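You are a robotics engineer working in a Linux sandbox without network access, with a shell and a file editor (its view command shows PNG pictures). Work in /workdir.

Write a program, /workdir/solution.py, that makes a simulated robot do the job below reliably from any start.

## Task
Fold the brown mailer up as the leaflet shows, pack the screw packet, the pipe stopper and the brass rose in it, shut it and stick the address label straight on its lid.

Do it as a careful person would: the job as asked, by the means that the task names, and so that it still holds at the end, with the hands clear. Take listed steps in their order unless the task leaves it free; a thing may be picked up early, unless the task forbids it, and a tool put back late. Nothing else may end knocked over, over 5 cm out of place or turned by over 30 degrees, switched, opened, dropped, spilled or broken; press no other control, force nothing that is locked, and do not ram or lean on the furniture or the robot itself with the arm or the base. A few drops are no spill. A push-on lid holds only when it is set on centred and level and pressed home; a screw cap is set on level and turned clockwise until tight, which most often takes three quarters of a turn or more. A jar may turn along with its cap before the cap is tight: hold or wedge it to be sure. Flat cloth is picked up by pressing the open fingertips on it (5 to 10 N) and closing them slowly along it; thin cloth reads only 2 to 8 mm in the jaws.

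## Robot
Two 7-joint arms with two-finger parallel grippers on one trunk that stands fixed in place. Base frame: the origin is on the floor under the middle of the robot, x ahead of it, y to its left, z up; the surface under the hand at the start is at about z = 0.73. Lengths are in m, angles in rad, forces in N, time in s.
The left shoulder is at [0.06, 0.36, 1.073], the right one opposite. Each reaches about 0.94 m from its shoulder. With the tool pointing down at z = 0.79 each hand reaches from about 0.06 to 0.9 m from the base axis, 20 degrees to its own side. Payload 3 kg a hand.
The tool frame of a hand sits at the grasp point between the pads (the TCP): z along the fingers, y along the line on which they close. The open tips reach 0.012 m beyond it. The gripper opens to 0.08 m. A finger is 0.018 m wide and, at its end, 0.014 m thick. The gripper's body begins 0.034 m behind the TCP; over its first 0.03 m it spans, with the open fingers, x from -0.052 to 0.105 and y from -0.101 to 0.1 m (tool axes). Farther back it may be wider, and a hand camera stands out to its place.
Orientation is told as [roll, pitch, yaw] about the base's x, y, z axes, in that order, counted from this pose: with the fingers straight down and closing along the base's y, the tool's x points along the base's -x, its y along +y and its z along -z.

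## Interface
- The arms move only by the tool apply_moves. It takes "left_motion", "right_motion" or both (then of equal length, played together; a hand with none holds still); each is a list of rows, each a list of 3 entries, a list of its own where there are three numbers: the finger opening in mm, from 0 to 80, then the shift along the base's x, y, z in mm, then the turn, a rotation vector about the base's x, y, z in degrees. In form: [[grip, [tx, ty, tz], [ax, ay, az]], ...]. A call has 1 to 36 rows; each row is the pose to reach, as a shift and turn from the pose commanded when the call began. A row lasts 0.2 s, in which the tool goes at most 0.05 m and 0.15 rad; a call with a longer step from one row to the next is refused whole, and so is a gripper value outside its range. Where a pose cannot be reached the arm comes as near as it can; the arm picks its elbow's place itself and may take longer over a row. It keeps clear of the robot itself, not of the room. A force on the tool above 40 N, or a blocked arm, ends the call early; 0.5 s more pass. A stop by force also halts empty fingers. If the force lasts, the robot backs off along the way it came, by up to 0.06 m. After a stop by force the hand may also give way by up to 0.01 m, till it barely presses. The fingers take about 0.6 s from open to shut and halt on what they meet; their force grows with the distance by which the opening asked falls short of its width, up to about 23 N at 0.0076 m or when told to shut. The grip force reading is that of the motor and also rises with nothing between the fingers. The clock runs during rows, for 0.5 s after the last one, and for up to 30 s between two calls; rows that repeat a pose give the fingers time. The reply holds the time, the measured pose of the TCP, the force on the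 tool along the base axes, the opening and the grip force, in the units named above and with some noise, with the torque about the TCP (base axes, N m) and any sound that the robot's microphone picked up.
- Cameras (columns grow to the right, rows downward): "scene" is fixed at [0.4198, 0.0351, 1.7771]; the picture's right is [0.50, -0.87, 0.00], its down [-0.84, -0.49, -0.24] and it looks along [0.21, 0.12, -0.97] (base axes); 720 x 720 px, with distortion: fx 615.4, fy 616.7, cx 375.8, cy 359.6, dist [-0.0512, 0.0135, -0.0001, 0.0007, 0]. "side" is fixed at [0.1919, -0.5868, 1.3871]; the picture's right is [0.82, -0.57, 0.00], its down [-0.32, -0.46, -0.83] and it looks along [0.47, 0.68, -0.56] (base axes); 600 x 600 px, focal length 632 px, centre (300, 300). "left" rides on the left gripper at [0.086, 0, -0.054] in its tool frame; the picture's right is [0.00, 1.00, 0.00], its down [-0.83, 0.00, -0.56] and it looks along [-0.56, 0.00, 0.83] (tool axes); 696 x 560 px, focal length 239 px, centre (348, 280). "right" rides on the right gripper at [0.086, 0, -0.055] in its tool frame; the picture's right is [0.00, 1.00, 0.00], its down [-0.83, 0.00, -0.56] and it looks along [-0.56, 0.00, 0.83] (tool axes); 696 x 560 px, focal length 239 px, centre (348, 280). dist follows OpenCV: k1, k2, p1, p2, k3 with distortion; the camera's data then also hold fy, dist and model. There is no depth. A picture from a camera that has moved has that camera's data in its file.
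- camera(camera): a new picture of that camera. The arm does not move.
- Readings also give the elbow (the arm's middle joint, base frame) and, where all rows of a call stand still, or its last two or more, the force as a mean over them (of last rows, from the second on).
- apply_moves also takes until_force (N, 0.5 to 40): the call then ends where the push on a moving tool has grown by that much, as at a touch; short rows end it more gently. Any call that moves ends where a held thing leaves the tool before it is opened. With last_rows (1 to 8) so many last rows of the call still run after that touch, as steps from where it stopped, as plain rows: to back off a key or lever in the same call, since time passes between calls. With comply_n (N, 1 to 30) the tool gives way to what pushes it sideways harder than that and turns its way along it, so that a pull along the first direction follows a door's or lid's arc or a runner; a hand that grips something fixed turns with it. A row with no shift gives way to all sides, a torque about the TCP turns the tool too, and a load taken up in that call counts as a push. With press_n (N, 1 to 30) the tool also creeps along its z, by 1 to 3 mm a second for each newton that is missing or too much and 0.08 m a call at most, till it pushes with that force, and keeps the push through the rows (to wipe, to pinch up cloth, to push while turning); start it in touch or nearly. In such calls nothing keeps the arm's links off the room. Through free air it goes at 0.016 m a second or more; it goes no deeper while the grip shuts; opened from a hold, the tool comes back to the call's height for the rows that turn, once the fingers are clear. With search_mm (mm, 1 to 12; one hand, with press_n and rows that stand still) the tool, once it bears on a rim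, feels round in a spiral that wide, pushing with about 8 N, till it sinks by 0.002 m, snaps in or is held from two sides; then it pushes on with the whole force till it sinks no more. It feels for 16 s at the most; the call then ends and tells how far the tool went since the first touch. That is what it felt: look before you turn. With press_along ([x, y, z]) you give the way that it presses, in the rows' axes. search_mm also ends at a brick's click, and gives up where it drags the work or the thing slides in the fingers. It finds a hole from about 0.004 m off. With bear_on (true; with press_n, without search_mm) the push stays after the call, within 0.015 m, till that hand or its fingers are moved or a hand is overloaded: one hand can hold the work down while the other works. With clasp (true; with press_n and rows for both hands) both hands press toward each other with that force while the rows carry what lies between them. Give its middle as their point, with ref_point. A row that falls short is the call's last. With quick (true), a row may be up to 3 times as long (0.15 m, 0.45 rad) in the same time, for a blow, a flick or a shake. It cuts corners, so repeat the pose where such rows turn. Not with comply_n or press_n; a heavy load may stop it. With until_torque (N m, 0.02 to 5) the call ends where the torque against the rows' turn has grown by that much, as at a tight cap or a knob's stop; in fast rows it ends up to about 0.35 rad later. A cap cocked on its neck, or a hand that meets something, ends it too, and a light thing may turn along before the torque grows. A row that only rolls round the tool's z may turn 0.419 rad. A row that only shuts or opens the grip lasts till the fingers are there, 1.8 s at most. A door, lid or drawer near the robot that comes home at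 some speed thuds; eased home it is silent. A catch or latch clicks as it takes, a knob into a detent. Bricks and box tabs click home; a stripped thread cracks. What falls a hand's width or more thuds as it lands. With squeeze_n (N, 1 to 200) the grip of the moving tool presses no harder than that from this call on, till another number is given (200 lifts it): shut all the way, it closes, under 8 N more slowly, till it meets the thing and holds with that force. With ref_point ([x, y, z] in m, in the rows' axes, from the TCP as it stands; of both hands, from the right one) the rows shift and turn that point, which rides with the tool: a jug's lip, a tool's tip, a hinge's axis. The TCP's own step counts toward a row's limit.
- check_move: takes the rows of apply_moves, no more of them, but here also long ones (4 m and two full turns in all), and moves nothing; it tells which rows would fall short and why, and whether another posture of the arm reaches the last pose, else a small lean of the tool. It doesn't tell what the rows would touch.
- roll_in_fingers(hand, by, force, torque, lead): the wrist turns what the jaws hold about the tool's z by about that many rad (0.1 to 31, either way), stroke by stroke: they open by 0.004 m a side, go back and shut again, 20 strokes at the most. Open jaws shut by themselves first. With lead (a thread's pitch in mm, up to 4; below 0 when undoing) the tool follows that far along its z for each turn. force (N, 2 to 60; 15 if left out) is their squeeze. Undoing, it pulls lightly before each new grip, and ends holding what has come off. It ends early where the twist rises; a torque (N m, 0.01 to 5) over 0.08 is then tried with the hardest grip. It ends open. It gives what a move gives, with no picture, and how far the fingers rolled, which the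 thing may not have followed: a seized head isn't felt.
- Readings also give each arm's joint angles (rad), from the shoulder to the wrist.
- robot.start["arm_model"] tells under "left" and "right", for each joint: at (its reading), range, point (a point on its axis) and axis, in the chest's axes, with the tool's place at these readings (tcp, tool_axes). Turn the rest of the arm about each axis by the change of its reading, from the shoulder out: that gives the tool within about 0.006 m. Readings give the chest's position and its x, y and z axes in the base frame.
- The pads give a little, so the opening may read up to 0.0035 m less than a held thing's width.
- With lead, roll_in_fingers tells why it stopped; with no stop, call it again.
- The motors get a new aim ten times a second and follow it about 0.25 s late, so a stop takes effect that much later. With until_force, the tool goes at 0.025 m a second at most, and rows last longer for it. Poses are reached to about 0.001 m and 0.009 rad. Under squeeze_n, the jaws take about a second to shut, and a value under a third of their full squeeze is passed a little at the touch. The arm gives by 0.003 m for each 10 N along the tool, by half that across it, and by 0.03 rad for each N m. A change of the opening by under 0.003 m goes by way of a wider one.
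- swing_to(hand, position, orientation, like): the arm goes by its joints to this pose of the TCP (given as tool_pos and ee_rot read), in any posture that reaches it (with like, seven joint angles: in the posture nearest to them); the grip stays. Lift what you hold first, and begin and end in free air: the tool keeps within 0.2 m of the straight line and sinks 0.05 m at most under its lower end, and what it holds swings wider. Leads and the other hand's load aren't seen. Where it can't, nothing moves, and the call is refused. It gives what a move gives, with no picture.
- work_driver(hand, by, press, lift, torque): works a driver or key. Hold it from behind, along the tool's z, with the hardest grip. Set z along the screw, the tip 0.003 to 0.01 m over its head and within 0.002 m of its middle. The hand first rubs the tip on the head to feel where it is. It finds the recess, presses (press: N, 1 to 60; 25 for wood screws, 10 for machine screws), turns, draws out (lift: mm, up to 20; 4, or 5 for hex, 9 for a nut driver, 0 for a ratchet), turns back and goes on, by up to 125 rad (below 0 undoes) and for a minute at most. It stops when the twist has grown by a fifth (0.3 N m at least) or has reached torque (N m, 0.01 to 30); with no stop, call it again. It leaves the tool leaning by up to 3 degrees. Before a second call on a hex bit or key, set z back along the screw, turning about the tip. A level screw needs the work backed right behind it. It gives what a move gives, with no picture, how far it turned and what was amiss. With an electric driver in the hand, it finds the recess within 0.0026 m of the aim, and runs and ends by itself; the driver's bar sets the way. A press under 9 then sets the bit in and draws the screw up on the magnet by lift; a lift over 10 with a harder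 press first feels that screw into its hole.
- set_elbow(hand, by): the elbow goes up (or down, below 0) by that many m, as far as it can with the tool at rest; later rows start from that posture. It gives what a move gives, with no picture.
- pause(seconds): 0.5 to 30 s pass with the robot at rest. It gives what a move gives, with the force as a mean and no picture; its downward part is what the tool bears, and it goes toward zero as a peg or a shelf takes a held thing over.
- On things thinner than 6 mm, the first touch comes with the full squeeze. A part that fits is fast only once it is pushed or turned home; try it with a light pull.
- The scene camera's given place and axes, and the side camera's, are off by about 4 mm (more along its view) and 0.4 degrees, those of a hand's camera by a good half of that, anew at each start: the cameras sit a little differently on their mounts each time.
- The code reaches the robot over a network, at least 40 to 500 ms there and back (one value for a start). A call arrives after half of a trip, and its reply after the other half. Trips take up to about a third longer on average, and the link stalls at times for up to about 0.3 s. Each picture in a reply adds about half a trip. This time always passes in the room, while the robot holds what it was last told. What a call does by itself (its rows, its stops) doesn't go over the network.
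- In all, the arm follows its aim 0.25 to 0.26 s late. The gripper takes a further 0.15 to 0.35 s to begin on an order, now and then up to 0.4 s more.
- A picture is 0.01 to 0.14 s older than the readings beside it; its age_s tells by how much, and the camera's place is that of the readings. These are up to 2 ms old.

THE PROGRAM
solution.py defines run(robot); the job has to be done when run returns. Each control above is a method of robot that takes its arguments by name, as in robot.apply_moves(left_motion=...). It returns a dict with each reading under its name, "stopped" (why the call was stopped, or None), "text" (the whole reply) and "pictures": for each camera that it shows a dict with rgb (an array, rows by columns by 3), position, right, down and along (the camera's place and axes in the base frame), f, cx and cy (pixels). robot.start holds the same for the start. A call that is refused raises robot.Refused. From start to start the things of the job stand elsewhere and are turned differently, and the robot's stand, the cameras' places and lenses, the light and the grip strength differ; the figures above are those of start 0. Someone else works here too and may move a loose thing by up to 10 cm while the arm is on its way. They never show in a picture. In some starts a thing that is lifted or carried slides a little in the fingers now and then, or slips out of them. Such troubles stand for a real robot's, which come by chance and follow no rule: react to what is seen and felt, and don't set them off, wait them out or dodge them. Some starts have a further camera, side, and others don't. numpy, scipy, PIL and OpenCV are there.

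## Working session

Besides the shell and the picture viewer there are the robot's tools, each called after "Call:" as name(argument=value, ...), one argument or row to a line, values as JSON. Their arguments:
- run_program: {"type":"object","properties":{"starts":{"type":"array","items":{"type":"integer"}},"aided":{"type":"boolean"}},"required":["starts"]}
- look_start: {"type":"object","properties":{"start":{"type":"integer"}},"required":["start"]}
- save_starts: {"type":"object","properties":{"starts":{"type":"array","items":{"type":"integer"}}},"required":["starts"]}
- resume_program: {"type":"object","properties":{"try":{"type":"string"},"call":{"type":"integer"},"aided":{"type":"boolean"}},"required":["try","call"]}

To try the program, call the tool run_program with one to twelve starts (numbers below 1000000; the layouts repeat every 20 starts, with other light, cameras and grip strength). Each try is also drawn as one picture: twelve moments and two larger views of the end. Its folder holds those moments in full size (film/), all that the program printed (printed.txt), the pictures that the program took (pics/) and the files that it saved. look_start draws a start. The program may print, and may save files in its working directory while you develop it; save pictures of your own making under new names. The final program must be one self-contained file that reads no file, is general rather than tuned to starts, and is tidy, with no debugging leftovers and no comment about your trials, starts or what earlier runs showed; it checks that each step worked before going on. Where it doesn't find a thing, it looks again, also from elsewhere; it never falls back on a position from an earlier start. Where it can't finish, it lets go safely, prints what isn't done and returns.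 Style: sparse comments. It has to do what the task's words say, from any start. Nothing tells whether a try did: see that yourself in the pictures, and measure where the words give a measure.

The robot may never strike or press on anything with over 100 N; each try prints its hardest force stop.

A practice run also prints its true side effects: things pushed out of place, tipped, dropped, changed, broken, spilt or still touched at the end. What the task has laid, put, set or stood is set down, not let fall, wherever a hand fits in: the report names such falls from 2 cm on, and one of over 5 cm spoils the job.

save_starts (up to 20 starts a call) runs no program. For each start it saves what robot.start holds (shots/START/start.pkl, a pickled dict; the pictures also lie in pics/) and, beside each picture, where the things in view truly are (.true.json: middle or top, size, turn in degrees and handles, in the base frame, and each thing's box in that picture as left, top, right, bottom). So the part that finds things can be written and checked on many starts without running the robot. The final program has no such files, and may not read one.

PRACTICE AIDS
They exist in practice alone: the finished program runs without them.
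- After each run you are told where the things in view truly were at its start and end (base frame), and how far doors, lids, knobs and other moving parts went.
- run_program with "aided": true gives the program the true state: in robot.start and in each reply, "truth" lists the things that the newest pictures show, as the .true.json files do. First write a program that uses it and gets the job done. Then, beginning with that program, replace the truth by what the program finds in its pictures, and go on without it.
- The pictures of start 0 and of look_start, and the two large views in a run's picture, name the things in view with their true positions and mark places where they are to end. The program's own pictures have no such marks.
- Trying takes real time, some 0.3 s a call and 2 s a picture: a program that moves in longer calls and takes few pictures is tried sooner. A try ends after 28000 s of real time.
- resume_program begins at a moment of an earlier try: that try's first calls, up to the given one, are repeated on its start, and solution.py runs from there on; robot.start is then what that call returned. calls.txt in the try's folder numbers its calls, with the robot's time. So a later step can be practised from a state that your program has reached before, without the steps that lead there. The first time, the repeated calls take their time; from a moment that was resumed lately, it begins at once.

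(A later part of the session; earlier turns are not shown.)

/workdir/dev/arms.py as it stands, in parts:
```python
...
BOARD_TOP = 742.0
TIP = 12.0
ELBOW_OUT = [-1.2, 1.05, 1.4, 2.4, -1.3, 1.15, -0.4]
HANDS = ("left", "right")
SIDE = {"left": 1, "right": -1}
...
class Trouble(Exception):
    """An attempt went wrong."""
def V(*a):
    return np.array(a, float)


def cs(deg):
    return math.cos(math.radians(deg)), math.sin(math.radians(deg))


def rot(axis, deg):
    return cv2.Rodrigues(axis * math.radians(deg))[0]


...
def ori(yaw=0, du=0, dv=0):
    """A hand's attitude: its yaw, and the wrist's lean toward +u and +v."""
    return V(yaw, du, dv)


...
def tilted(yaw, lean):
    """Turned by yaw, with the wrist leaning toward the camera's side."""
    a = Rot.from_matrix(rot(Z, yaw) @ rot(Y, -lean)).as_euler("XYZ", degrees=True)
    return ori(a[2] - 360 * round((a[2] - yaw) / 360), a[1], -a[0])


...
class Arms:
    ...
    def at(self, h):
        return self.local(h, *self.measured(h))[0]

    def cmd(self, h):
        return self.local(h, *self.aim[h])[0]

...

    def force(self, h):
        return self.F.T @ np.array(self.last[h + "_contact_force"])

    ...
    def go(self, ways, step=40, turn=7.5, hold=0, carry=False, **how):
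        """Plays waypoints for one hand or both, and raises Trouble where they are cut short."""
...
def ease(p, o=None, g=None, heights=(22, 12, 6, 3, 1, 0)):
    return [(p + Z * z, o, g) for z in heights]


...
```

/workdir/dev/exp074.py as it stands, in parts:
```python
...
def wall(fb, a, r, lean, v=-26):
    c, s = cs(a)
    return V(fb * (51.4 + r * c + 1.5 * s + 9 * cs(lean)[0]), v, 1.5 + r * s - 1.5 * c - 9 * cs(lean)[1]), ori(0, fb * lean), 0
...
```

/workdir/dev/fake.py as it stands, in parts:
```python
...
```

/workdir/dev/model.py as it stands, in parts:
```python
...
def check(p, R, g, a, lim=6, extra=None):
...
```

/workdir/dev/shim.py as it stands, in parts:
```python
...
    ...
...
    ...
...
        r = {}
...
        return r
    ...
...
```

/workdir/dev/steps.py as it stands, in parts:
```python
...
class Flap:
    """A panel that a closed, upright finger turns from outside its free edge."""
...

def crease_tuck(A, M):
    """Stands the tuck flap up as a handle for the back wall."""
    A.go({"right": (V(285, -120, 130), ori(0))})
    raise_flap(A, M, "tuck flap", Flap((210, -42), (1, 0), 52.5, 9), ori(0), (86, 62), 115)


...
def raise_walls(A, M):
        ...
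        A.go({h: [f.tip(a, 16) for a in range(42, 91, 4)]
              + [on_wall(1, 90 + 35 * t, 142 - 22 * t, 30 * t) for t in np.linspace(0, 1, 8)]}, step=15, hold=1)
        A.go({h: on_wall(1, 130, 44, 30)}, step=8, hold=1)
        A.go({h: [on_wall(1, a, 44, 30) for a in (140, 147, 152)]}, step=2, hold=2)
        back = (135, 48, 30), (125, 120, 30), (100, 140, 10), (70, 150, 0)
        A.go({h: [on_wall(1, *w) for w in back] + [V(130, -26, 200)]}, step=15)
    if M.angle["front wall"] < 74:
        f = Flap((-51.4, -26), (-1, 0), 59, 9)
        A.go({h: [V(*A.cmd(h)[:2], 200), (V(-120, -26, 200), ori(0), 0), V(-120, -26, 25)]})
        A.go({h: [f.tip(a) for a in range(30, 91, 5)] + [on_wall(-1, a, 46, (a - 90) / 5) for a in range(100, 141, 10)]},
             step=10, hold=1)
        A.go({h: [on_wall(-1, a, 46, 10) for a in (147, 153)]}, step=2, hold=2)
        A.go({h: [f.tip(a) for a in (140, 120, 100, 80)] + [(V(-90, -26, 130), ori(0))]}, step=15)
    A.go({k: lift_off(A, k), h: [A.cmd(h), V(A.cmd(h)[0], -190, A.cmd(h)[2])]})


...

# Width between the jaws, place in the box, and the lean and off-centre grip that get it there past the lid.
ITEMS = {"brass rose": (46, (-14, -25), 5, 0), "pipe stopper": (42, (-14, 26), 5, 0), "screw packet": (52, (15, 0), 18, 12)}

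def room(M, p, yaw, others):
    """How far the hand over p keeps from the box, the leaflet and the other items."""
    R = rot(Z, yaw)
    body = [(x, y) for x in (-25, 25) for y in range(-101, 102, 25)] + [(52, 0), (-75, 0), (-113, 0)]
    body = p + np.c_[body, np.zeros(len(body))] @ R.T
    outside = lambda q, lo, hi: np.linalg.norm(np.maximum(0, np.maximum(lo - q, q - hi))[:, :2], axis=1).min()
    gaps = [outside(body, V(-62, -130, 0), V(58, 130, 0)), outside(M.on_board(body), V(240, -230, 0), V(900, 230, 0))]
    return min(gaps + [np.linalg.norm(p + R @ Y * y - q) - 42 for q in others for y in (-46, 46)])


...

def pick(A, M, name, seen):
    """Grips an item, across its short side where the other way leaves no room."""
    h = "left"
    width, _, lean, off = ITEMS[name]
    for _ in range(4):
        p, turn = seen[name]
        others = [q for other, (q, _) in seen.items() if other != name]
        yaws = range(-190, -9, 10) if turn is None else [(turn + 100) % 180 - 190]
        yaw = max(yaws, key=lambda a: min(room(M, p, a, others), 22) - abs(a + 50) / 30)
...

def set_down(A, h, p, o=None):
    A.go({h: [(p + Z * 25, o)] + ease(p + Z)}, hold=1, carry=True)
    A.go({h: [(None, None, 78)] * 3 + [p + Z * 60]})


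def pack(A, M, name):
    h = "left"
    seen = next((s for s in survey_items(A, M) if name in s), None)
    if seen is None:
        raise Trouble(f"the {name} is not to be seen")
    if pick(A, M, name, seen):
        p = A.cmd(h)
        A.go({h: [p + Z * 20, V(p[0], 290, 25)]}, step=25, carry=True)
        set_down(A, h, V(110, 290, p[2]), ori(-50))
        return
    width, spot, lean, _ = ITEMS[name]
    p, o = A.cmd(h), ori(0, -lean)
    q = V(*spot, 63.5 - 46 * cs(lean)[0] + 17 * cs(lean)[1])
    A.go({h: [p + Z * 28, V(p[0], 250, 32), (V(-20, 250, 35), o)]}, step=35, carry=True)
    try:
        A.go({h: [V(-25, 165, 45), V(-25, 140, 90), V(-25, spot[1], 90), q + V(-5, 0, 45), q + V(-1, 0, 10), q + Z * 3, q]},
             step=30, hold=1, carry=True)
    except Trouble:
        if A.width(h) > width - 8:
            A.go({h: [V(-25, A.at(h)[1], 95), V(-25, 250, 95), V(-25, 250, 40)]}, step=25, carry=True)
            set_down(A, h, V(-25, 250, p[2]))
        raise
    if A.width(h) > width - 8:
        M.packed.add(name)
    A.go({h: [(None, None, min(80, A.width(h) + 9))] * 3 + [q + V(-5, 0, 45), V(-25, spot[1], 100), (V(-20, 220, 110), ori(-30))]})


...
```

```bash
# ---------------------------------------------------------------- shutting

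HINGE = V(51.4, 0, 60.4)


def along(angle):
    return V(-cs(angle)[1], 0, cs(angle)[0])


def across(angle):
    return V(cs(angle)[0], 0, cs(angle)[1])


def on_wing(s, angle, gap=0):
    """The front finger pushes the wing round, then pulls it toward the lid, with the rear finger behind the lid."""
    c, n = cs(angle)
    u, v = 51.4 - 35 * n + (1.5 + gap) * c, 80 + 35 * c + (1.5 + gap) * n
    pad = u + np.interp(angle, (75, 100), (14, 0))
    g = min(64, 53.5 + np.interp(angle, (125, 160), (22, 1)) - pad) if angle > 90 else 60
    return V(pad + g / 2, s * v, 126), ori(-90 * s, 0, s * np.interp(angle, (0, 45, 90, 130), (38, 48, 60, 70))), g


def fold_wing(A, M, h):
    s, k = SIDE[h], OTHER[h]
    A.go({h: (V(30, 180 * s, 165), out(h, 20)), k: (V(-40, -160 * s, 130), ori(30 * s))})
    q = V(-55, -38 * s, 58.5)
    A.go({k: [(q + V(-10, -60 * s, 52), ori(0), 34)] + ease(q, heights=(28, 14, 7, 4, 2.5, 1, 0))}, hold=1)
    bear_down(A, k, Z * 18)
    p, o, g = on_wing(s, 0, 14)
    A.go({h: [(p + V(0, 35 * s, 55), o, g), p]})
    # Backing off halfway lets the lid spring upright, so that the finger keeps its leverage.
    A.go({h: [on_wing(s, a) for a in np.linspace(0, 105, 11)]}, step=10, hold=1)
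    A.go({h: [on_wing(s, a) for a in (90, 75, 60, 45)] + [on_wing(s, 35, 6)]
          + [on_wing(s, a) for a in np.linspace(45, 171, 13)]}, step=10, hold=1)
    A.go({h: [on_wing(s, a) for a in (150, 130, 110, 90)]
          + [on_wing(s, 90)[0] + V(0, 15 * s, 5), (V(40, 150 * s, 165), out(h, 20))]}, step=20)
    A.go({k: lift_off(A, k) + [V(-50, -130 * s, 110)]})


def brace(A, k):
    """Holds the box by the outer edge of a side wall, out of the lid's way."""
    o, q = out(k, 40), V(0, 92 * SIDE[k], 60)
    z = mat(o)[:, 2]
    A.go({k: [(q - z * 70, o, 64)] + [q - z * d for d in (20, 8, 3, 1)] + [q - Z, q - Z * 2]}, hold=1)
    bear_down(A, k, V(0, 3 * SIDE[k], 17))


def shut(A, M):
    """The tuck flap is bent no farther than it must be: its spring against the front wall holds the lid."""
    h, k = "right", "left"
    hinge = HINGE - Y * 8
    brace(A, k)
    if M.angle["lid"] > 12:
        push = [(hinge + along(a) * 140 - X * 12, ori(0), 0) for a in range(70, -41, -10)]
        A.go({h: [(V(-105, -190, 140), ori(0), 0), V(-105, -8, 125)]})
        A.go({h: push + push[-2:-6:-1] + [V(20, -8, 235), V(20, -200, 235)]}, step=15)
        A.go({k: [A.at(k) + V(0, 2, 3), V(0, 150, 120)]})
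        return
    lid = M.angle["lid"]
    tip = lambda t: hinge + 99.7 * along(lid) + 52.5 * along(t) + 1.5 * across(t)
    palm = lambda t: (tip(t) + V(15, 0, -46), out(h), 80)
    finger = lambda t: (tip(t) + X * 32, out(h), 44)
    on_lid = lambda angle, r, lean: (hinge + r * along(angle) + 1.5 * across(angle) - across(lean) * 22, out(h, 0, -lean), 44)

    def astride(angle, tuck, lean):
        return on_lid(angle, 101.6 - 44 * cs(180 - tuck - angle + lean)[0] / cs(tuck)[1], lean)

    A.go({h: [(V(30, -150, 230), out(h), 80), V(48, -8, 230), V(48, -8, 175)]})
    A.go({h: [palm(t) for t in range(20, 87, 6)]}, step=6, hold=1)
    p, o, g = finger(38)
    A.go({h: [palm(t) for t in (70, 55, 40)] + [V(33, -8, 218), (p + Z * 17, o, g), p + Z * 5]}, step=15)
    A.go({h: [finger(t) for t in range(38, 91, 6)] + [astride(a, t, 0) for a, t in ((2, 96), (6, 100), (12, 104), (20, 106))]},
         step=6, hold=1)
    A.go({h: [astride(a, np.interp(a, (25, 50), (106, 111)), max(0, a - 30) * 0.7) for a in range(25, 61, 5)]}, step=6, hold=1)
    A.go({h: [on_lid(a, 64, lean) for a, lean in ((63, 22), (66, 20), (70, 15), (75, 9), (80, 3), (85, -2), (90, -6), (93, -6))]},
         step=5, hold=1)
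    A.go({h: [A.cmd(h) + Z * z for z in (-1.5, -3, -3, -3, -1, 1, 3, 6, 10, 20, 60)] + [V(0, -170, 150)]})
    A.go({k: [A.at(k) + V(0, 2, 3), V(0, 150, 120)]})


# ---------------------------------------------------------------- label

LABEL_PLACE = V(0, -22, 62)


def take_label(A, M):
    """Pinches the middle of the long edge that stands out of the feeder."""
    h = "right"
    found = M.label(75)
    for place in (V(20, -260, 170), V(-30, -300, 200)):
        if found is None:
            A.go({h: place}, hold=1)
            M.shoot(h)
            found = M.label(75)
    for near in (False, True):
        if found is None:
            raise Trouble("the label is not to be seen")
        R = rot(Z, found[1]) @ mat(out(h, 0, -35))
        p, o = found[0] - rot(Z, found[1]) @ V(13, 6, 0), A.local(h, A.O, A.F @ R)[1]
        if not near:
            A.go({h: [(p - R[:, 2] * 50 + Z * 30, o, 30), p - R[:, 2] * 30]}, hold=1)
            M.shoot(h)
            found = M.label(75)
    A.go({h: [(p - R[:, 2] * 30, o), p - R[:, 2] * 8, p]}, hold=1)
    A.go({h: (None, None, 0)}, hold=2, squeeze_n=5)
    A.go({h: [p + Z * 10, p + Z * 45]}, step=20, carry=True)


def stick_label(A, M):
    h, k = "right", "left"
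    take_label(A, M)
    grip = LABEL_PLACE + V(0, -6, 0)
    q = grip + V(22 - 35 * cs(45)[1], 0, 35 * cs(45)[0])
    A.go({h: [(q + Z * 30, out(h, 0, -45)), q + Z * 12]}, step=20, hold=1, carry=True)
    M.shoot(h)
    M.label(None)
    A.go({h: [q + Z * 8, q, grip + V(-7, 0, 19), grip + V(-10, 0, 12.5)]}, step=3, hold=1)
    o = tilted(-112, 44)
    r = LABEL_PLACE + V(22, 27, 0) - mat(o)[:, 0] * 9
    A.go({k: [(r + V(20, 60, 45), o, 0), r + V(3, 8, 12)] + [r + Z * z for z in (5, 2, 0, -2, -4)]}, hold=2)
    A.go({h: [(None, None, 9)] * 3 + [grip + V(-25, 0, 13), grip + V(-45, 0, 23)]}, step=4, squeeze_n=200)
    A.go({h: [V(-60, -60, 120), (V(0, -180, 130), out(h))], k: [r + Z * 5, r + V(0, 5, 20), (V(10, 10, 80), out(k))]})
    for du in (11, -11):
        A.go({k: [LABEL_PLACE + V(du, dv, z) for dv in (31, 15, 0, -15, -31) for z in (5, 0, -4.5, -4.5, 5)]})


# ---------------------------------------------------------------- the job

EAR_IN = 68


def plan(M):
    """Each step: what it is, how to do it, the creases that it turns, and whether it is done."""
    least = lambda *names: min(M.angle[n] for n in names)
    walls = ["front wall", "back wall"]
    steps = [("crease the front wall", crease_front, walls[:1], lambda: least("front wall") > 25),
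             ("raise the front and back walls", raise_walls, walls + ["tuck flap"], lambda: least(*walls) >= 74)]
    for h in HANDS:
        ears = [h + " back ear", h + " front ear"]
        steps.append((f"fold in the {h} ears", lambda A, M, h=h: fold_ears(A, M, h), ears, lambda e=ears: least(*e) >= EAR_IN))
    for h in HANDS:
        side = [h + " outer wall", h + " inner wall"]
        steps.append((f"roll in the {h} side", lambda A, M, h=h: lock_side(A, M, h), side, lambda h=h: M.side_holds(h)))
    for name in ITEMS:
        steps.append((f"pack the {name}", lambda A, M, n=name: pack(A, M, n), None, lambda n=name: n in M.packed))
    for h in HANDS:
        wing = [h + " lid wing"]
        steps.append((f"fold the {wing[0]}", lambda A, M, h=h: fold_wing(A, M, h), wing, lambda w=wing: least(*w) > 80))
    steps.append(("shut the lid", shut, ["lid", "tuck flap"], lambda: least("lid") > 84))
    steps.append(("stick on the label", stick_label, ["lid"], lambda: M.label(61) is not None))
    return steps


def attempt(A, M, act, turned):
    try:
        act(A, M)
        if turned is None:
            return
        park(A)
    except Trouble as trouble:
        print("trying again:", trouble)
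        back_out(A)
        park(A)
    M.look(*HANDS, turned=turned or [])


def run(robot):
    A = Arms(robot)
    M = Mailer(A)
    steps = plan(M)
    try:
        M.find()
        while steps:
            what, act, turned, done = steps[0]
            for _ in range(5):
                if not done():
                    attempt(A, M, act, turned)
            if not done():
                raise Trouble("it did not work")
            steps.pop(0)
        print("done")
    except Trouble as trouble:
        back_out(A)
        print(f"stopped ({trouble}); not done:", "; ".join(step[0] for step in steps))
E
cat > dev/shim.py <<'E'


import pickle, os
class Mailer:
    def __init__(self, A):
        self.A, self.locked, self.packed, self.heard = A, set(), set(), {h: 0 for h in HANDS}
        names = ["front wall", "back wall", "lid", "tuck flap"] + [h + n for h in HANDS for n in (" front ear", " back ear", " outer wall", " wall top", " inner wall", " lid wing")]
        self.angle, self.T, self.n = dict.fromkeys(names, 0.0), {}, 0
    def take(self, replies, tag, turned=()):
        self.T = {t["name"]: t for r in replies for t in r.get("truth", [])}
        before, s = dict(self.angle), ""
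        for n in self.angle:
            t = self.T.get("brown mailer " + n)
            if t:
                if abs(t["now"] - self.angle[n]) > 2.5: s += " " + "".join(w[0] for w in n.split()) + f"={t['now']:.0f}"
                self.angle[n] = t["now"]
        m = self.T.get("brown mailer"); A = self.A
        was = (A.O[0], A.O[1], math.degrees(math.atan2(A.F[1, 0], A.F[0, 0])))
        if m and tag != "shoot":
            ax = [t["axis"] for n, t in self.T.items() if n.endswith(("front wall", "back wall"))]
            s += f" d{np.round(A.F.T @ (np.array(m['centre']) * 1000 - A.O))[:2].astype(int).tolist()} y{m['yaw'] + 90:.0f}"
            A.frame(m["centre"][0] * 1000, m["centre"][1] * 1000, math.degrees(math.atan(-ax[0][0] / ax[0][1])) if ax else m["yaw"] + 90)
        pics = {c: {**p, "rgb": cv2.imencode(".png", p["rgb"])[1]} for r in replies for c, p in r["pictures"].items()}
        pickle.dump(dict(tag=tag, step=STEP[0], turned=list(turned), pics=pics, truth=self.T, before=before, after=dict(self.angle), was=was,
                         hands={h: (*A.measured(h), A.width(h)) for h in HANDS}, locked=set(self.locked)), open(f"look{self.n:02d}.pkl", "wb"))
        print(f"  {tag}{self.n} t{A.last['clock']:.0f} c{A.clicks}" + s.replace(", ", ","))
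        self.n += 1
    def find(self):
        self.take([self.A.robot.start], "start")
        self.B = self.A.O + V(75, 0, 0)
        park(self.A); self.look(*HANDS)
    def look(self, *cams, turned=()):
        self.take([self.A.call("camera", camera=c) for c in cams + ("scene",) * (len(cams) == 2)], "look", turned)
    def shoot(self, h):
        self.take([self.A.call("camera", camera=h)], "shoot")
    def local(self, t):
        return self.A.F.T @ (np.array(t["centre"]) * 1000 - self.A.O), t["yaw"] - math.degrees(math.atan2(self.A.F[1, 0], self.A.F[0, 0]))
    def items(self):
        r = {}
        for n in ITEMS:
            if n in self.T:
                p, yaw = self.local(self.T[n])
                if abs(p[1]) > 85 or abs(p[0]) > 55: r[n] = p * V(1, 1, 0), yaw if n == "screw packet" else None
        return r
    def label(self, z):
        t = self.T.get("address label")
        if not t: return None
        p, yaw = self.local(t)
        if z != 75 and abs(p[1]) < 150: print("  label", np.round(p, 1), round(yaw + 90, 1), t["tilt"])
        if z is None or abs(p[2] - z) < 5: return p, yaw + 90
    def on_board(self, p):
        return p @ self.A.F.T + self.A.O - self.B
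    def side_holds(self, h):
        if self.angle[h + " outer wall"] > 82 and self.heard[h] >= 3: self.locked.add(h)
        return h in self.locked
STEP = [""]
_attempt, _go, _pry, _out = attempt, Arms.go, pry, Arms.elbow_out
def attempt(A, M, act, turned):
    STEP[0] = act.__name__ if act.__name__ != "<lambda>" else act.__code__.co_names[0] + " " + str(act.__defaults__[0])
    print(STEP[0], f"t{A.last['clock']:.0f}")
    _attempt(A, M, act, turned)
import sys as _sys
LOG = open("moves.txt", "w")
def go(A, ways, *a, **k):
    f = _sys._getframe(1); where = f"{f.f_code.co_name}:{f.f_lineno}"
    if f.f_code.co_name == "bear_down": where = f"{f.f_back.f_code.co_name}:bear"
    try: _go(A, ways, *a, **k)
    except Trouble as e:
        print("  !", where, str(e)[:200], [np.round(A.at(h)).astype(int).tolist() for h in ways]); raise
    finally:
        s = f"{where} t{A.last['clock']:.0f} c{A.clicks}"
        for h in HANDS:
            s += f" |{h[0].upper() if h in ways else h[0]} {np.round(A.at(h), 1).tolist()} d{np.round(A.cmd(h) - A.at(h)).astype(int).tolist()} F{np.round(A.force(h)).astype(int).tolist()} w{A.width(h):.0f}"
            if h in ways: s += f" e{A.last[h + '_elbow'][2]:.2f} q" + ",".join(f"{x:.1f}" for x in A.last[h + "_joint angles"][3:])
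        extra = [l[:220] for l in A.last["text"].split("\n") if not l.startswith(("clock", "left_", "right_", "chest", "left joints", "right joints"))]
        print(s.replace(", ", ","), *extra, file=LOG, flush=True)
Arms.go = go
def elbow_out(A, h):
    print("  swing", h); _out(A, h)
Arms.elbow_out = elbow_out
E
cat > dev/fake.py <<'E'
import sys, pickle, json, glob, numpy as np, math, os
from scipy.spatial.transform import Rotation as Rot
sys.path.insert(0,'/workdir/dev'); import ik
DOWN = np.diag([-1.0, 1.0, -1.0])
class Fake:
    class Refused(Exception): pass
    def __init__(s, n, G):
        s.G=G; s.start=pickle.load(open(f'/workdir/shots/{n}/start.pkl','rb')); s.T={}
        for f in glob.glob(f'/workdir/shots/{n}/pics/*.true.json'):
            for t in json.load(open(f))['things']: s.T[t['name']]=t
        s.start['truth']=list(s.T.values()); s.r=dict(s.start); s.r['pictures']={}; s.calls=0; s.pics=0; s.poses=[]
    def apply_moves(s, **k):
        f=sys._getframe(4); fn=f.f_code.co_name; s.calls+=1; r=s.r=dict(s.r); r['stopped']=None; r['text']='click' if fn=='lock_side' else ''
        for h in ('left','right'):
            rows=k.get(h+'_motion')
            if not rows: continue
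            assert len(rows)<=36
            p0=np.array(r[h+'_tool_pos']); R0=Rot.from_euler('xyz',r[h+'_ee_rot']); pp,RR=p0,R0
            for g,t,a in rows:
                assert 0<=g<=80,(fn,g)
                p=p0+np.array(t)/1000; R=Rot.from_rotvec(a,degrees=True)*R0
                assert np.linalg.norm(p-pp)<0.05 and (R*RR.inv()).magnitude()<0.15,(fn,f.f_lineno)
                pp,RR=p,R; s.poses.append((f'{fn}:{f.f_lineno}',h,p,R.as_matrix()@DOWN,g))
            r[h+'_tool_pos']=p.tolist(); r[h+'_ee_rot']=R.as_euler('xyz').tolist(); r[h+'_gripper_width']=g/1000; r[h+'_elbow']=[0,0,1.2]
            st=s.G['STEP'][0]
            if st.startswith('pack') and g==0:
                n=st[5:]; w=s.G['ITEMS'][n][0]
                if fn=='pick': s.w=f.f_locals['width']
                r[h+'_gripper_width']=s.w/1000
        r['clock']+=0.2*len(rows or k.get('left_motion'))+0.85
        set=lambda n,a: s.T.setdefault('brown mailer '+n,{'name':'brown mailer '+n,'axis':[0,1,0]}).update(now=a)
        L=f.f_locals
        if fn=='raise_flap' and s.calls and 'stand' in getattr(s,'prev',''): set(L['name'],55)
        if fn=='raise_walls': s.after=[('front wall',85),('back wall',85)]
        if fn=='park':
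            for n,a in getattr(s,'after',[]): set(n,a)
        if fn=='fold_ear': set(L['h']+(' back ear' if L['end']>0 else ' front ear'),85)
        if fn=='crease_inner': set(L['h']+' inner wall',80)
        if fn=='lift_outer': set(L['h']+' outer wall',42)
        if fn=='roll_in': set(L['h']+' outer wall',90)
        if fn=='fold_wing': set(L['h']+' lid wing',90)
        if fn=='shut': s.after=[('lid',90)]
        if fn=='set_down': s.T['screw packet'].update(centre=(np.array(s.T['brown mailer']['centre'])+[.11,.29,0]).tolist(),yaw=-50)
        if fn=='pack' and L['name'] in L['M'].packed: s.T[L['name']]['centre']=s.T['brown mailer']['centre']
        if fn=='stick_label': s.T['address label']['centre']=(np.array(s.T['brown mailer']['centre'])+[0,-.022,.06]).tolist()
        s.prev=fn
        return r
    def camera(s,camera):
        s.pics+=1; s.r['clock']+=0.6; return {**s.r,'text':'','truth':list(s.T.values())}
def dry(n, quiet=True):
    os.makedirs('/tmp/dry',exist_ok=True); os.chdir('/tmp/dry')
    G={}; exec(compile(open('/workdir/solution.py').read(),'solution.py','exec'),G)
    if quiet: G['print']=lambda *a,**k: print(*a) if not k and str(a[0]).startswith(('stop','done','try','  !')) else None
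    r=Fake(n,G); G['run'](r); print(n,'calls',r.calls,'pics',r.pics,'t',round(r.r['clock'])); return r
def reach(r):
    q={h:np.array([-1.2,1.05,1.4,2.4,-1.3,1.15,-0.4]) for h in ('left','right')}; bad={}; on=False
    for w,h,p,R,g in r.poses:
        on=on or not w.startswith('park')
        if not on: continue
        if w.startswith('park'): q[h]=np.array([-1.2,1.05,1.4,2.4,-1.3,1.15,-0.4]); q[h],e=ik.ik(h,q[h],p,R,25); continue
        q[h],e=ik.ik(h,q[h],p,R,8); lo,hi=np.array(ik.M[h]['range']).T; m=np.minimum(q[h]-lo,hi-q[h])
        if e>0.003 or m.min()<0.02: bad[w+h[0]]=max(bad.get(w+h[0],(0,0)),(round(e*1000),int(m.argmin())+1))
    print('  ',' '.join(f'{k}:{v[0]}/q{v[1]}' for k,v in bad.items()))
if __name__=='__main__':
    for n in sys.argv[1:]: reach(dry(int(n), len(sys.argv)>2))
E
cat > dev/mk.sh <<'E'
#!/bin/bash
cd /workdir; cat dev/arms.py "$@" > solution.py; python3 -m py_compile solution.py
E
bash dev/mk.sh dev/steps.py dev/shim.py; time python3 dev/fake.py 8 | tail -70; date
```

```text
  start0 t0 c0 d[438,-40] y0
  look1 t5 c0 d[0,0] y0
crease_front t5
  look2 t13 c0 d[0,0] y0
  look3 t40 c0 fw=55 d[0,0] y0
raise_walls t40
  look4 t51 c0 d[0,0] y0
  look5 t80 c0 tf=55 d[0,0] y0
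  look6 t143 c0 fw=85 bw=85 d[0,0] y0
fold_ears left t143
  look7 t184 c0 lfe=85 lbe=85 d[0,0] y0
fold_ears right t184
  look8 t238 c0 rfe=85 rbe=85 d[0,0] y0
lock_side left t238
  look9 t273 c1 liw=80 d[0,0] y0
  look10 t284 c1 low=42 d[0,0] y0
  look11 t333 c10 low=90 d[0,0] y0
lock_side right t333
  look12 t369 c12 riw=80 d[0,0] y0
  look13 t380 c12 row=42 d[0,0] y0
  look14 t418 c21 row=90 d[0,0] y0
pack brass rose t418
  look15 t421 c21 d[0,0] y0
  shoot16 t425 c21
pack pipe stopper t440
  look17 t442 c21 d[0,0] y0
  shoot18 t446 c21
pack screw packet t460
  look19 t462 c21 d[0,0] y0
  shoot20 t467 c21
fold_wing left t480
  look21 t509 c21 llw=90 d[0,0] y0
fold_wing right t509
  look22 t538 c21 rlw=90 d[0,0] y0
shut t538
  look23 t574 c21 l=90 d[0,0] y0
stick_label t574
  shoot24 t577 c21
  shoot25 t587 c21
  label [  0. -22.  61.] 0.0 0
  look26 t618 c21 d[0,0] y0
  label [  0. -22.  61.] 0.0 0
  label [  0. -22.  61.] 0.0 0
  label [  0. -22.  61.] 0.0 0
  label [  0. -22.  61.] 0.0 0
  label [  0. -22.  61.] 0.0 0
done
8 calls 203 pics 50 t 618
   
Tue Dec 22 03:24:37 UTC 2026
real	0m21.772s
user	0m21.340s
sys	0m0.234s
```

```bash
cd /workdir; (python3 dev/fake.py 1 14 6 10 &  python3 dev/fake.py 15 0 16 17; wait)
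```

```text
done
1 calls 203 pics 50 t 619
   raise_walls:334r:56/q4 pack:547l:43/q6 pack:556l:39/q6 fold_wing:583l:47/q6 fold_wing:588l:88/q6 fold_wing:590l:27/q6 fold_wing:591l:10/q6 fold_wing:593l:59/q6 take_label:659r:0/q4
done
14 calls 203 pics 50 t 621
   crease_tuck:282r:101/q2 raise_flap:265r:171/q2 pry:244r:169/q2 seat:239r:73/q4 pry:246r:261/q2 pry:250r:263/q2 stand_up:258r:242/q2 stand_up:260r:171/q2 raise_flap:271r:30/q2 raise_flap:272r:54/q2
done
6 calls 211 pics 52 t 645
   
done
10 calls 201 pics 50 t 618
   
done
15 calls 203 pics 50 t 620
   raise_walls:334r:2/q4 pack:547l:17/q6 pack:556l:20/q6 fold_wing:583l:61/q6 fold_wing:588l:131/q6 fold_wing:590l:60/q6 fold_wing:591l:47/q2 fold_wing:593l:59/q6 take_label:659r:0/q4
done
0 calls 203 pics 50 t 619
   crease_tuck:282r:290/q4 raise_flap:265r:107/q2 pry:244r:253/q2 seat:239r:120/q2 pry:246r:124/q2 pry:250r:183/q2 stand_up:258r:242/q2 stand_up:260r:223/q2 raise_flap:271r:164/q2 raise_flap:272r:222/q2
done
16 calls 203 pics 50 t 628
   
done
17 calls 203 pics 50 t 619
   
```

```bash
cd /workdir; python3 - <<'E'
s=open('dev/arms.py').read()
s=s.replace('''    def force(self, h):''','''    def stretch(self, h, p):
        """The level distance of a place from the hand's shoulder."""
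        return np.linalg.norm((self.O + self.F @ p - V(60, 360 * SIDE[h], 0))[:2])

    def force(self, h):''').replace("TIP = 12.0\n","TIP = 12.0\nREACH = 772.0\n")
open('dev/arms.py','w').write(s)
s=open('dev/steps.py').read()
s=s.replace('''def crease_tuck(A, M):
    """Stands the tuck flap up as a handle for the back wall."""
''','''def slide(A, du):
    """Shifts the mailer along u, by pushing its front wall from inside or outside."""
    h = "right"
    p, run_up = (V(-46.5, 0, 7), 12) if du < 0 else (V(-62, 0, 22), -22)
    A.go({h: [(V(-45, -120, 130), ori(0), 76), p + V(run_up, 0, 70)] + ease(p + X * run_up)})
    A.go({h: p + X * du}, step=8, hold=1)
    A.go({h: [p + X * (du + run_up), p + V(du + run_up, 0, 90), V(p[0] + du + run_up, -170, 120)]})


def too_far(A):
    return next(du for du in range(200) if A.stretch("right", V(274 - du, -46, 0)) < REACH)


def draw_near(A, M):
    slide(A, -min(too_far(A) + 2, 92))


def too_near(A, M):
    """How far the mailer should go back: onto the board, and when its sides are in, away from the robot."""
    return max(-115 - M.on_board(V(0, 0, 0))[0], 450 - A.O[0] if len(M.locked) == 2 else 0)


def push_back(A, M):
    slide(A, too_near(A, M))


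def crease_tuck(A, M):
    """Stands the tuck flap up as a handle for the back wall."""
''').replace("Flap((210, -42), (1, 0), 52.5, 9)","Flap((210, -44), (1, 0), 52.5, 9)").replace("V(285, -120, 130), ori(0))","V(260, -120, 130), ori(0))")
s=s.replace("[V(*A.cmd(h)[:2], 200), (V(-120, -26, 200), ori(0), 0), V(-120, -26, 25)]","[V(*A.cmd(h)[:2], 205), (V(-35, -26, 205), ori(0), 0), V(-120, -26, 110), V(-120, -26, 25)]")
a=s.index('# Width between the jaws'); b=s.index('def room(')
s=s[:a]+'''# Width between the jaws, and place in the box.
ITEMS = {"brass rose": (46, (-14, -25)), "pipe stopper": (42, (-14, 26)), "screw packet": (52, (15, 0))}


'''+s[b:]
a=s.index('def pick('); b=s.index('def set_down(')
s=s[:a]+'''def choose_grip(A, M, name, seen):
    """The hand's yaw and lean, and the width it meets. The packet is gripped short only where nothing else fits."""
    (p, turn), width = seen[name], ITEMS[name][0]
    others = [q for other, (q, _) in seen.items() if other != name]
    if turn is None:
        grips = [(yaw, lean, width) for yaw in range(-190, -9, 10) for lean in (5, 18)]
    else:
        grips = [((turn + 100) % 180 - 190, 18, width), ((turn + 10) % 180 - 190, 18, 34)]

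    def merit(grip):
        yaw, lean, w = grip
        strain = max(0, A.stretch("left", p - rot(Z, yaw) @ X * 215 * cs(lean)[1]) - REACH)
        return min(room(M, p, yaw, others), 22) - strain - abs(yaw + 50) / 40 - lean / 4 - 12 * (w < width)

    return max(grips, key=merit)


def pick(A, M, name, seen):
    h = "left"
    for _ in range(4):
        p = seen[name][0]
        yaw, lean, width = choose_grip(A, M, name, seen)
        o = tilted(yaw, lean)
        # The packet is held off its middle, since it has to go close to the lid.
        q = p - rot(Z, yaw) @ X * 12 * (width > 50) + Z * (2.5 + 9 * cs(lean)[1])
        way = [V(*A.cmd(h)[:2], max(60, A.cmd(h)[2])), (V(q[0], max(q[1], 250), 90), o, 78)]
        A.go({h: way + [q + Z * 60, q + Z * 30]}, hold=1)
        M.shoot(h)
        seen = {**seen, name: M.items().get(name)}
        if seen[name] is None:
            break
        shift = seen[name][0] - p
        if np.linalg.norm(shift) < 8:
            A.go({h: ease(q + shift)}, hold=1)
            if A.force(h)[2] > 6:
                break
            A.go({h: (None, None, 0)})
            if abs(A.width(h) - width + 2) > 6:
                break
            return lean, width
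    A.go({h: [(None, None, 78)] * 2 + [A.at(h) + Z * 60]})
    raise Trouble(f"the {name} was not gripped")


'''+s[b:]
s=s.replace('''    if pick(A, M, name, seen):
        p = A.cmd(h)
        A.go({h: [p + Z * 20, V(p[0], 290, 25)]}, step=25, carry=True)
        set_down(A, h, V(110, 290, p[2]), ori(-50))
        return
    width, spot, lean, _ = ITEMS[name]
    p, o = A.cmd(h), ori(0, -lean)
''','''    lean, width = pick(A, M, name, seen)
    p, o, spot = A.cmd(h), ori(0, -lean), ITEMS[name][1]
    if width < ITEMS[name][0]:
        A.go({h: [p + Z * 20, V(p[0], 290, 25)]}, step=25, carry=True)
        set_down(A, h, V(110, 290, p[2]), tilted(-135, lean))
        return
''')
s=s.replace("set_down(A, h, V(-25, 250, p[2]))","set_down(A, h, V(-25, 250, p[2]), o)").replace("def set_down(A, h, p, o=None)","def set_down(A, h, p, o)")
s=s.replace('''             ("raise the front and back walls", raise_walls, walls + ["tuck flap"], lambda: least(*walls) >= 74)]''','''             ("draw the mailer within reach", draw_near, [], lambda: too_far(A) < 6),
             ("raise the front and back walls", raise_walls, walls + ["tuck flap"], lambda: least(*walls) >= 74)]
    in_place = "push the mailer back", push_back, [], lambda: too_near(A, M) < 20
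    steps.append(in_place)''').replace("    for name in ITEMS:\n        steps","    steps.append(in_place)\n    for name in ITEMS:\n        steps").replace("def plan(M)","def plan(A, M)").replace("steps = plan(M)","steps = plan(A, M)")
open('dev/steps.py','w').write(s)
s=open('dev/fake.py').read()
s=s.replace("        s.prev=fn\n","""        if fn=='slide' and s.prev!='slide': s.T['brown mailer']['centre'][0]+=L['du']/1000
        s.prev=fn
""").replace("yaw=-50)","yaw=-135)")
open('dev/fake.py','w').write(s)
E
bash dev/mk.sh dev/steps.py dev/shim.py; (python3 dev/fake.py 1 14 6 4 11 &  python3 dev/fake.py 15 0 19 3 5; wait)
```

```text
done
15 calls 204 pics 53 t 633
   raise_walls:365r:2/q4
done
0 calls 208 pics 56 t 650
   
done
19 calls 208 pics 56 t 650
   
done
3 calls 200 pics 50 t 624
   
done
5 calls 200 pics 50 t 630
   
done
1 calls 204 pics 53 t 632
   raise_walls:365r:56/q4 take_label:699r:0/q4
done
14 calls 208 pics 56 t 653
   
done
6 calls 211 pics 55 t 653
   pack:587l:8/q6 pack:596l:51/q6 fold_wing:623l:175/q6 fold_wing:628l:333/q6 fold_wing:630l:242/q6 fold_wing:631l:227/q2 fold_wing:633l:178/q2
done
4 calls 204 pics 53 t 632
   
done
11 calls 200 pics 50 t 618
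   
```

```bash
cd /workdir; python3 - <<'E'
s=open('dev/steps.py').read()
s=s.replace('''lambda A, M, n=name: pack(A, M, n), None, lambda''','''lambda A, M, n=name: pack(A, M, n), [] if name == "screw packet" else None, lambda''')
open('dev/steps.py','w').write(s)
E
bash dev/mk.sh dev/steps.py dev/shim.py; python3 - <<'E'
import sys; sys.path.insert(0,'/workdir/dev'); import fake; fake.dry(6)
E
```

```text
done
6 calls 213 pics 61 t 661
```

Call:
run_program(
  starts=[0,1,3,4,5,6,8,11,14,15,16,17],
  aided=true,
)

```text
start 0: the program ran to its end; ended at 314 s after 150 calls; force stops 0; side effects: none; picture: runs/076_start0/film.png
truly, at the start (base frame, m): brown mailer middle [0.585, -0.014, 0.743], turned -90.0 degrees; screw packet middle [0.663, 0.37, 0.75], turned 72.0 degrees; brown mailer inside top [0.589, -0.014, 0.745], turned -90.0 degrees; pipe stopper middle [0.655, 0.289, 0.75], turned -81.0 degrees; brass rose middle [0.762, 0.161, 0.75], turned -32.0 degrees; address label middle [0.639, -0.314, 0.817], turned -90.0 degrees; brown mailer left inner wall middle [0.585, 0.169, 0.743], turned to -0.0 degrees (shut 90.0, open 0.0); brown mailer right back ear middle [0.664, -0.121, 0.743], turned to 0.0 degrees (shut 90.0, open 0.0); brown mailer right outer wall middle [0.584, -0.132, 0.743], turned to 0.0 degrees (shut 90.0, open 0.0); brown mailer right wall top middle [0.584, -0.164, 0.743], turned to -0.0 degrees (shut 90.0, open 0.0); brown mailer left wall top middle [0.585, 0.137, 0.743], turned to -0.0 degrees (shut 90.0, open 0.0); brown mailer right inner wall middle [0.584, -0.196, 0.743], turned to -0.0 degrees (shut 90.0, open 0.0); brown mailer right lid wing middle [0.745, -0.113, 0.743], turned to 0.0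 degrees (shut 90.0, open 0.0); brown mailer right front ear middle [0.505, -0.121, 0.743], turned to -0.0 degrees (shut 90.0, open 0.0); label feeder middle [0.7, -0.314, 0.779], turned -90.0 degrees; brown mailer back wall middle [0.666, -0.014, 0.743], turned to -0.0 degrees (shut 90.0, open 0.0)
truly, at the end (base frame, m): brown mailer middle [0.561, -0.051, 0.792], turned -88.0 degrees; screw packet middle [0.663, 0.37, 0.75], turned 72.0 degrees; brown mailer inside top [0.563, -0.05, 0.789], turned -88.0 degrees; pipe stopper middle [0.655, 0.289, 0.75], turned -81.0 degrees; brass rose middle [0.762, 0.161, 0.75], turned -32.0 degrees; address label middle [0.639, -0.314, 0.817], turned -90.0 degrees; brown mailer left front ear middle [0.562, 0.057, 0.856], turned to -1.5 degrees (shut 90.0, open 0.0); brown mailer right front ear middle [0.57, -0.158, 0.856], turned to -1.5 degrees (shut 90.0, open 0.0); brown mailer left inner wall middle [0.553, 0.132, 0.792], turned to -0.1 degrees (shut 90.0, open 0.0); brown mailer right inner wall middle [0.568, -0.233, 0.792], turned to -0.1 degrees (shut 90.0, open 0.0); brown mailer left wall top middle [0.555, 0.1, 0.792], turned to -1.3 degrees (shut 90.0, open 0.0); brown mailer right wall top middle [0.567, -0.201, 0.792], turned to -0.1 degrees (shut 90.0, open 0.0); brown mailer left outer wall middle [0.556, 0.067, 0.792], turned to -0.2 degrees (shut 90.0, open 0.0); brown mailer right outer wall middle [0.565, -0.168, 0.792], turned to 0.7 degrees (shut 90.0, open 0.0); label feeder middle [0.7, -0.314, 0.779], turned -90.0 degrees; brown mailer left back ear middle [0.603, 0.059, 0.744], turned to 0.3 degrees (shut 90.0, open 0.0)
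truly, parts that move: brown mailer left inner wall turns from 90 (shut) to 0 (open) degrees: -0 at the start, -0.7 to 5.6 on the way, -0.1 at the end; brown mailer right back ear turns from 90 (shut) to 0 (open) degrees: 0 at the start, -9.8 to 0.4 on the way, 0.3 at the end; brown mailer right outer wall turns from 90 (shut) to 0 (open) degrees: 0 at the start, 0 to 2.6 on the way, 0.7 at the end; brown mailer right wall top turns from 90 (shut) to 0 (open) degrees: -0 at the start, -0.1 to -0 on the way, -0.1 at the end; brown mailer left wall top turns from 90 (shut) to 0 (open) degrees: -0 at the start, -5.6 to -0 on the way, -1.3 at the end; brown mailer right inner wall turns from 90 (shut) to 0 (open) degrees: -0 at the start, -0.1 to -0 on the way, -0.1 at the end; brown mailer right lid wing turns from 90 (shut) to 0 (open) degrees: 0 at the start, 0 to 0 on the way, 0 at the end; brown mailer right front ear turns from 90 (shut) to 0 (open) degrees: -0 at the start, -14.3 to -0 on the way, -1.5 at the end
  start0 t0 c0 d[585,-14] y0
  swing left
  swing right
  look1 t9 c0 d[0,0] y0
crease_front t9
  look2 t16 c0 d[0,0] y0
  look3 t38 c0 d[2,1] y0
crease_front t38
  look4 t45 c0 fw=36 d[0,0] y0
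  look5 t59 c0 d[1,-1] y0
draw_near t59
  look6 t74 c0 d[-88,0] y0
raise_walls t74
  look7 t84 c0 d[0,0] y0
  look8 t111 c0 d[-1,1] y-1
  look9 t171 c0 d[1,-1] y-1
raise_walls t171
  look10 t180 c0 bw=64 l=21 tf=35 d[-16,-39] y7
trying again: the mailer has moved
  look11 t195 c0 d[2,5] y7
raise_walls t195
  look12 t240 c0 fw=78 d[56,-7] y16
raise_walls t240
  look13 t273 c0 d[10,-4] y9
raise_walls t273
  look14 t306 c0 d[10,-4] y2
stopped (it did not work); not done: raise the front and back walls; push the mailer back; fold in the left ears; fold in the right ears; roll in the left side; roll in the right side; push the mailer back; pack the brass rose; pack the pipe stopper; pack the screw packet; fold the left lid wing; fold the right lid wing; shut the lid; stick on the label

start 1: the program ran to its end; ended at 438 s after 177 calls; force stops 0; side effects: none; picture: runs/076_start1/film.png
truly, at the start (base frame, m): brown mailer middle [0.388, -0.04, 0.743], turned -90.0 degrees; screw packet middle [0.58, 0.282, 0.75], turned -101.0 degrees; brown mailer inside top [0.392, -0.04, 0.745], turned -90.0 degrees; pipe stopper middle [0.602, 0.148, 0.75], turned 93.0 degrees; brass rose middle [0.469, 0.335, 0.75], turned -179.0 degrees; address label middle [0.443, -0.34, 0.817], turned -90.0 degrees; label feeder middle [0.504, -0.34, 0.779], turned -90.0 degrees; brown mailer right lid wing middle [0.549, -0.138, 0.743], turned to 0.0 degrees (shut 90.0, open 0.0); brown mailer right back ear middle [0.468, -0.147, 0.743], turned to 0.0 degrees (shut 90.0, open 0.0); brown mailer left inner wall middle [0.388, 0.143, 0.743], turned to -0.0 degrees (shut 90.0, open 0.0); brown mailer right inner wall middle [0.388, -0.223, 0.743], turned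 to -0.0 degrees (shut 90.0, open 0.0); brown mailer tuck flap middle [0.624, -0.04, 0.743], turned to -0.0 degrees (shut 90.0, open 0.0); brown mailer right wall top middle [0.388, -0.191, 0.743], turned to -0.0 degrees (shut 90.0, open 0.0); brown mailer lid middle [0.548, -0.04, 0.743], turned to -0.0 degrees (shut 90.0, open 0.0); brown mailer right outer wall middle [0.388, -0.158, 0.743], turned to 0.0 degrees (shut 90.0, open 0.0); brown mailer left wall top middle [0.388, 0.111, 0.743], turned to -0.0 degrees (shut 90.0, open 0.0)
truly, at the end (base frame, m): brown mailer middle [0.396, -0.098, 0.745], turned -88.0 degrees; screw packet middle [0.58, 0.282, 0.75], turned -101.0 degrees; brown mailer inside top [0.4, -0.098, 0.746], turned -88.0 degrees; pipe stopper middle [0.602, 0.148, 0.75], turned 93.0 degrees; brass rose middle [0.469, 0.335, 0.75], turned -179.0 degrees; address label middle [0.439, -0.375, 0.817], turned -75.0 degrees; brown mailer right inner wall middle [0.404, -0.281, 0.745], turned to -0.1 degrees (shut 90.0, open 0.0); brown mailer left inner wall middle [0.388, 0.084, 0.745], turned to 0.6 degrees (shut 90.0, open 0.0); label feeder middle [0.498, -0.359, 0.779], turned -75.0 degrees; brown mailer right wall top middle [0.403, -0.249, 0.745], turned to 0.1 degrees (shut 90.0, open 0.0); brown mailer left wall top middle [0.39, 0.052, 0.745], turned to -0.6 degrees (shut 90.0, open 0.0); brown mailer right front ear middle [0.345, -0.208, 0.774], turned to -7.1 degrees (shut 90.0, open 0.0); brown mailer left front ear middle [0.335, 0.007, 0.774], turned to -7.1 degrees (shut 90.0, open 0.0); brown mailer right outer wall middle [0.401, -0.216, 0.745], turned to 0.3 degrees (shut 90.0, open 0.0); brown mailer left outer wall middle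 [0.391, 0.02, 0.745], turned to 0.0 degrees (shut 90.0, open 0.0); brown mailer right back ear middle [0.478, -0.202, 0.755], turned to 1.1 degrees (shut 90.0, open 0.0)
truly, parts that move: brown mailer right lid wing turns from 90 (shut) to 0 (open) degrees: 0 at the start, 0 to 0.1 on the way, 0 at the end; brown mailer right back ear turns from 90 (shut) to 0 (open) degrees: 0 at the start, -10.5 to 1.3 on the way, 1.1 at the end; brown mailer left inner wall turns from 90 (shut) to 0 (open) degrees: -0 at the start, -0 to 2.4 on the way, 0.6 at the end; brown mailer right inner wall turns from 90 (shut) to 0 (open) degrees: -0 at the start, -0.2 to -0 on the way, -0.1 at the end; brown mailer tuck flap turns from 90 (shut) to 0 (open) degrees: -0 at the start, -0 to 114.4 on the way, 22.2 at the end; brown mailer right wall top turns from 90 (shut) to 0 (open) degrees: -0 at the start, -0.1 to 0.1 on the way, 0.1 at the end; brown mailer lid turns from 90 (shut) to 0 (open) degrees: -0 at the start, -1.7 to 5.9 on the way, 0.4 at the end; brown mailer right outer wall turns from 90 (shut) to 0 (open) degrees: 0 at the start, 0 to 0.8 on the way, 0.3 at the end
  start0 t0 c0 d[388,-40] y0
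  swing left
  swing right
  look1 t12 c0 d[0,0] y0
crease_front t12
  look2 t21 c0 d[0,0] y0
  look3 t46 c0 d[1,-1] y0
crease_front t46
  look4 t56 c0 fw=37 d[0,0] y0
  look5 t72 c0 d[1,0] y0
raise_walls t72
  look6 t84 c0 d[0,0] y0
  look7 t114 c0 d[-2,0] y0
  look8 t178 c0 rfe=-4 d[1,-1] y0
raise_walls t178
  look9 t190 c0 bw=3 tf=34 lfe=4 llw=-4 d[6,-59] y3
trying again: the mailer has moved
  look10 t207 c0 d[2,2] y3
raise_walls t207
  look11 t218 c0 bw=0 llw=0 d[-2,0] y3
  look12 t238 c0 d[1,1] y2
  look13 t304 c0 lfe=-7 rfe=-7 d[4,0] y2
raise_walls t304
  ! raise_flap:270 a pose was out of reach [[272, -60, 97], [66, 105, 105]]
trying again: a pose was out of reach
  swing right
  look14 t329 c0 d[0,0] y2
raise_walls t329
  look15 t341 c0 tf=20 d[-4,0] y2
  look16 t361 c0 d[0,0] y2
  look17 t427 c0 d[0,0] y2
stopped (it did not work); not done: raise the front and back walls; push the mailer back; fold in the left ears; fold in the right ears; roll in the left side; roll in the right side; push the mailer back; pack the brass rose; pack the pipe stopper; pack the screw packet; fold the left lid wing; fold the right lid wing; shut the lid; stick on the label

start 3: the program ran to its end; ended at 351 s after 139 calls; force stops 1, the hardest at 54 N; side effects: none; picture: runs/076_start3/film.png
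truly, at the start (base frame, m): brown mailer middle [0.435, -0.121, 0.743], turned -90.0 degrees; screw packet middle [0.474, 0.23, 0.75], turned -100.0 degrees; brown mailer inside top [0.439, -0.121, 0.745], turned -90.0 degrees; pipe stopper middle [0.682, 0.036, 0.75], turned -131.0 degrees; brass rose middle [0.577, 0.097, 0.75], turned -155.0 degrees; address label middle [0.49, -0.421, 0.817], turned -90.0 degrees; label feeder middle [0.551, -0.421, 0.779], turned -90.0 degrees; brown mailer right back ear middle [0.514, -0.228, 0.743], turned to 0.0 degrees (shut 90.0, open 0.0); brown mailer right inner wall middle [0.435, -0.303, 0.743], turned to -0.0 degrees (shut 90.0, open 0.0); brown mailer right lid wing middle [0.595, -0.219, 0.743], turned to 0.0 degrees (shut 90.0, open 0.0); brown mailer right wall top middle [0.435, -0.272, 0.743], turned to -0.0 degrees (shut 90.0, open 0.0); brown mailer right outer wall middle [0.435, -0.239, 0.743], turned to 0.0 degrees (shut 90.0, open 0.0); brown mailer left lid wing middle [0.595, -0.022, 0.743], turned to 0.0 degrees (shut 90.0, open 0.0); brown mailer back wall middle [0.516, -0.121, 0.743], turned to -0.0 degrees (shut 90.0, open 0.0); brown mailer lid middle [0.595, -0.121, 0.743], turned to -0.0 degrees (shut 90.0, open 0.0); brown mailer left back ear middle [0.514, -0.013, 0.743], turned to 0.0 degrees (shut 90.0, open 0.0)
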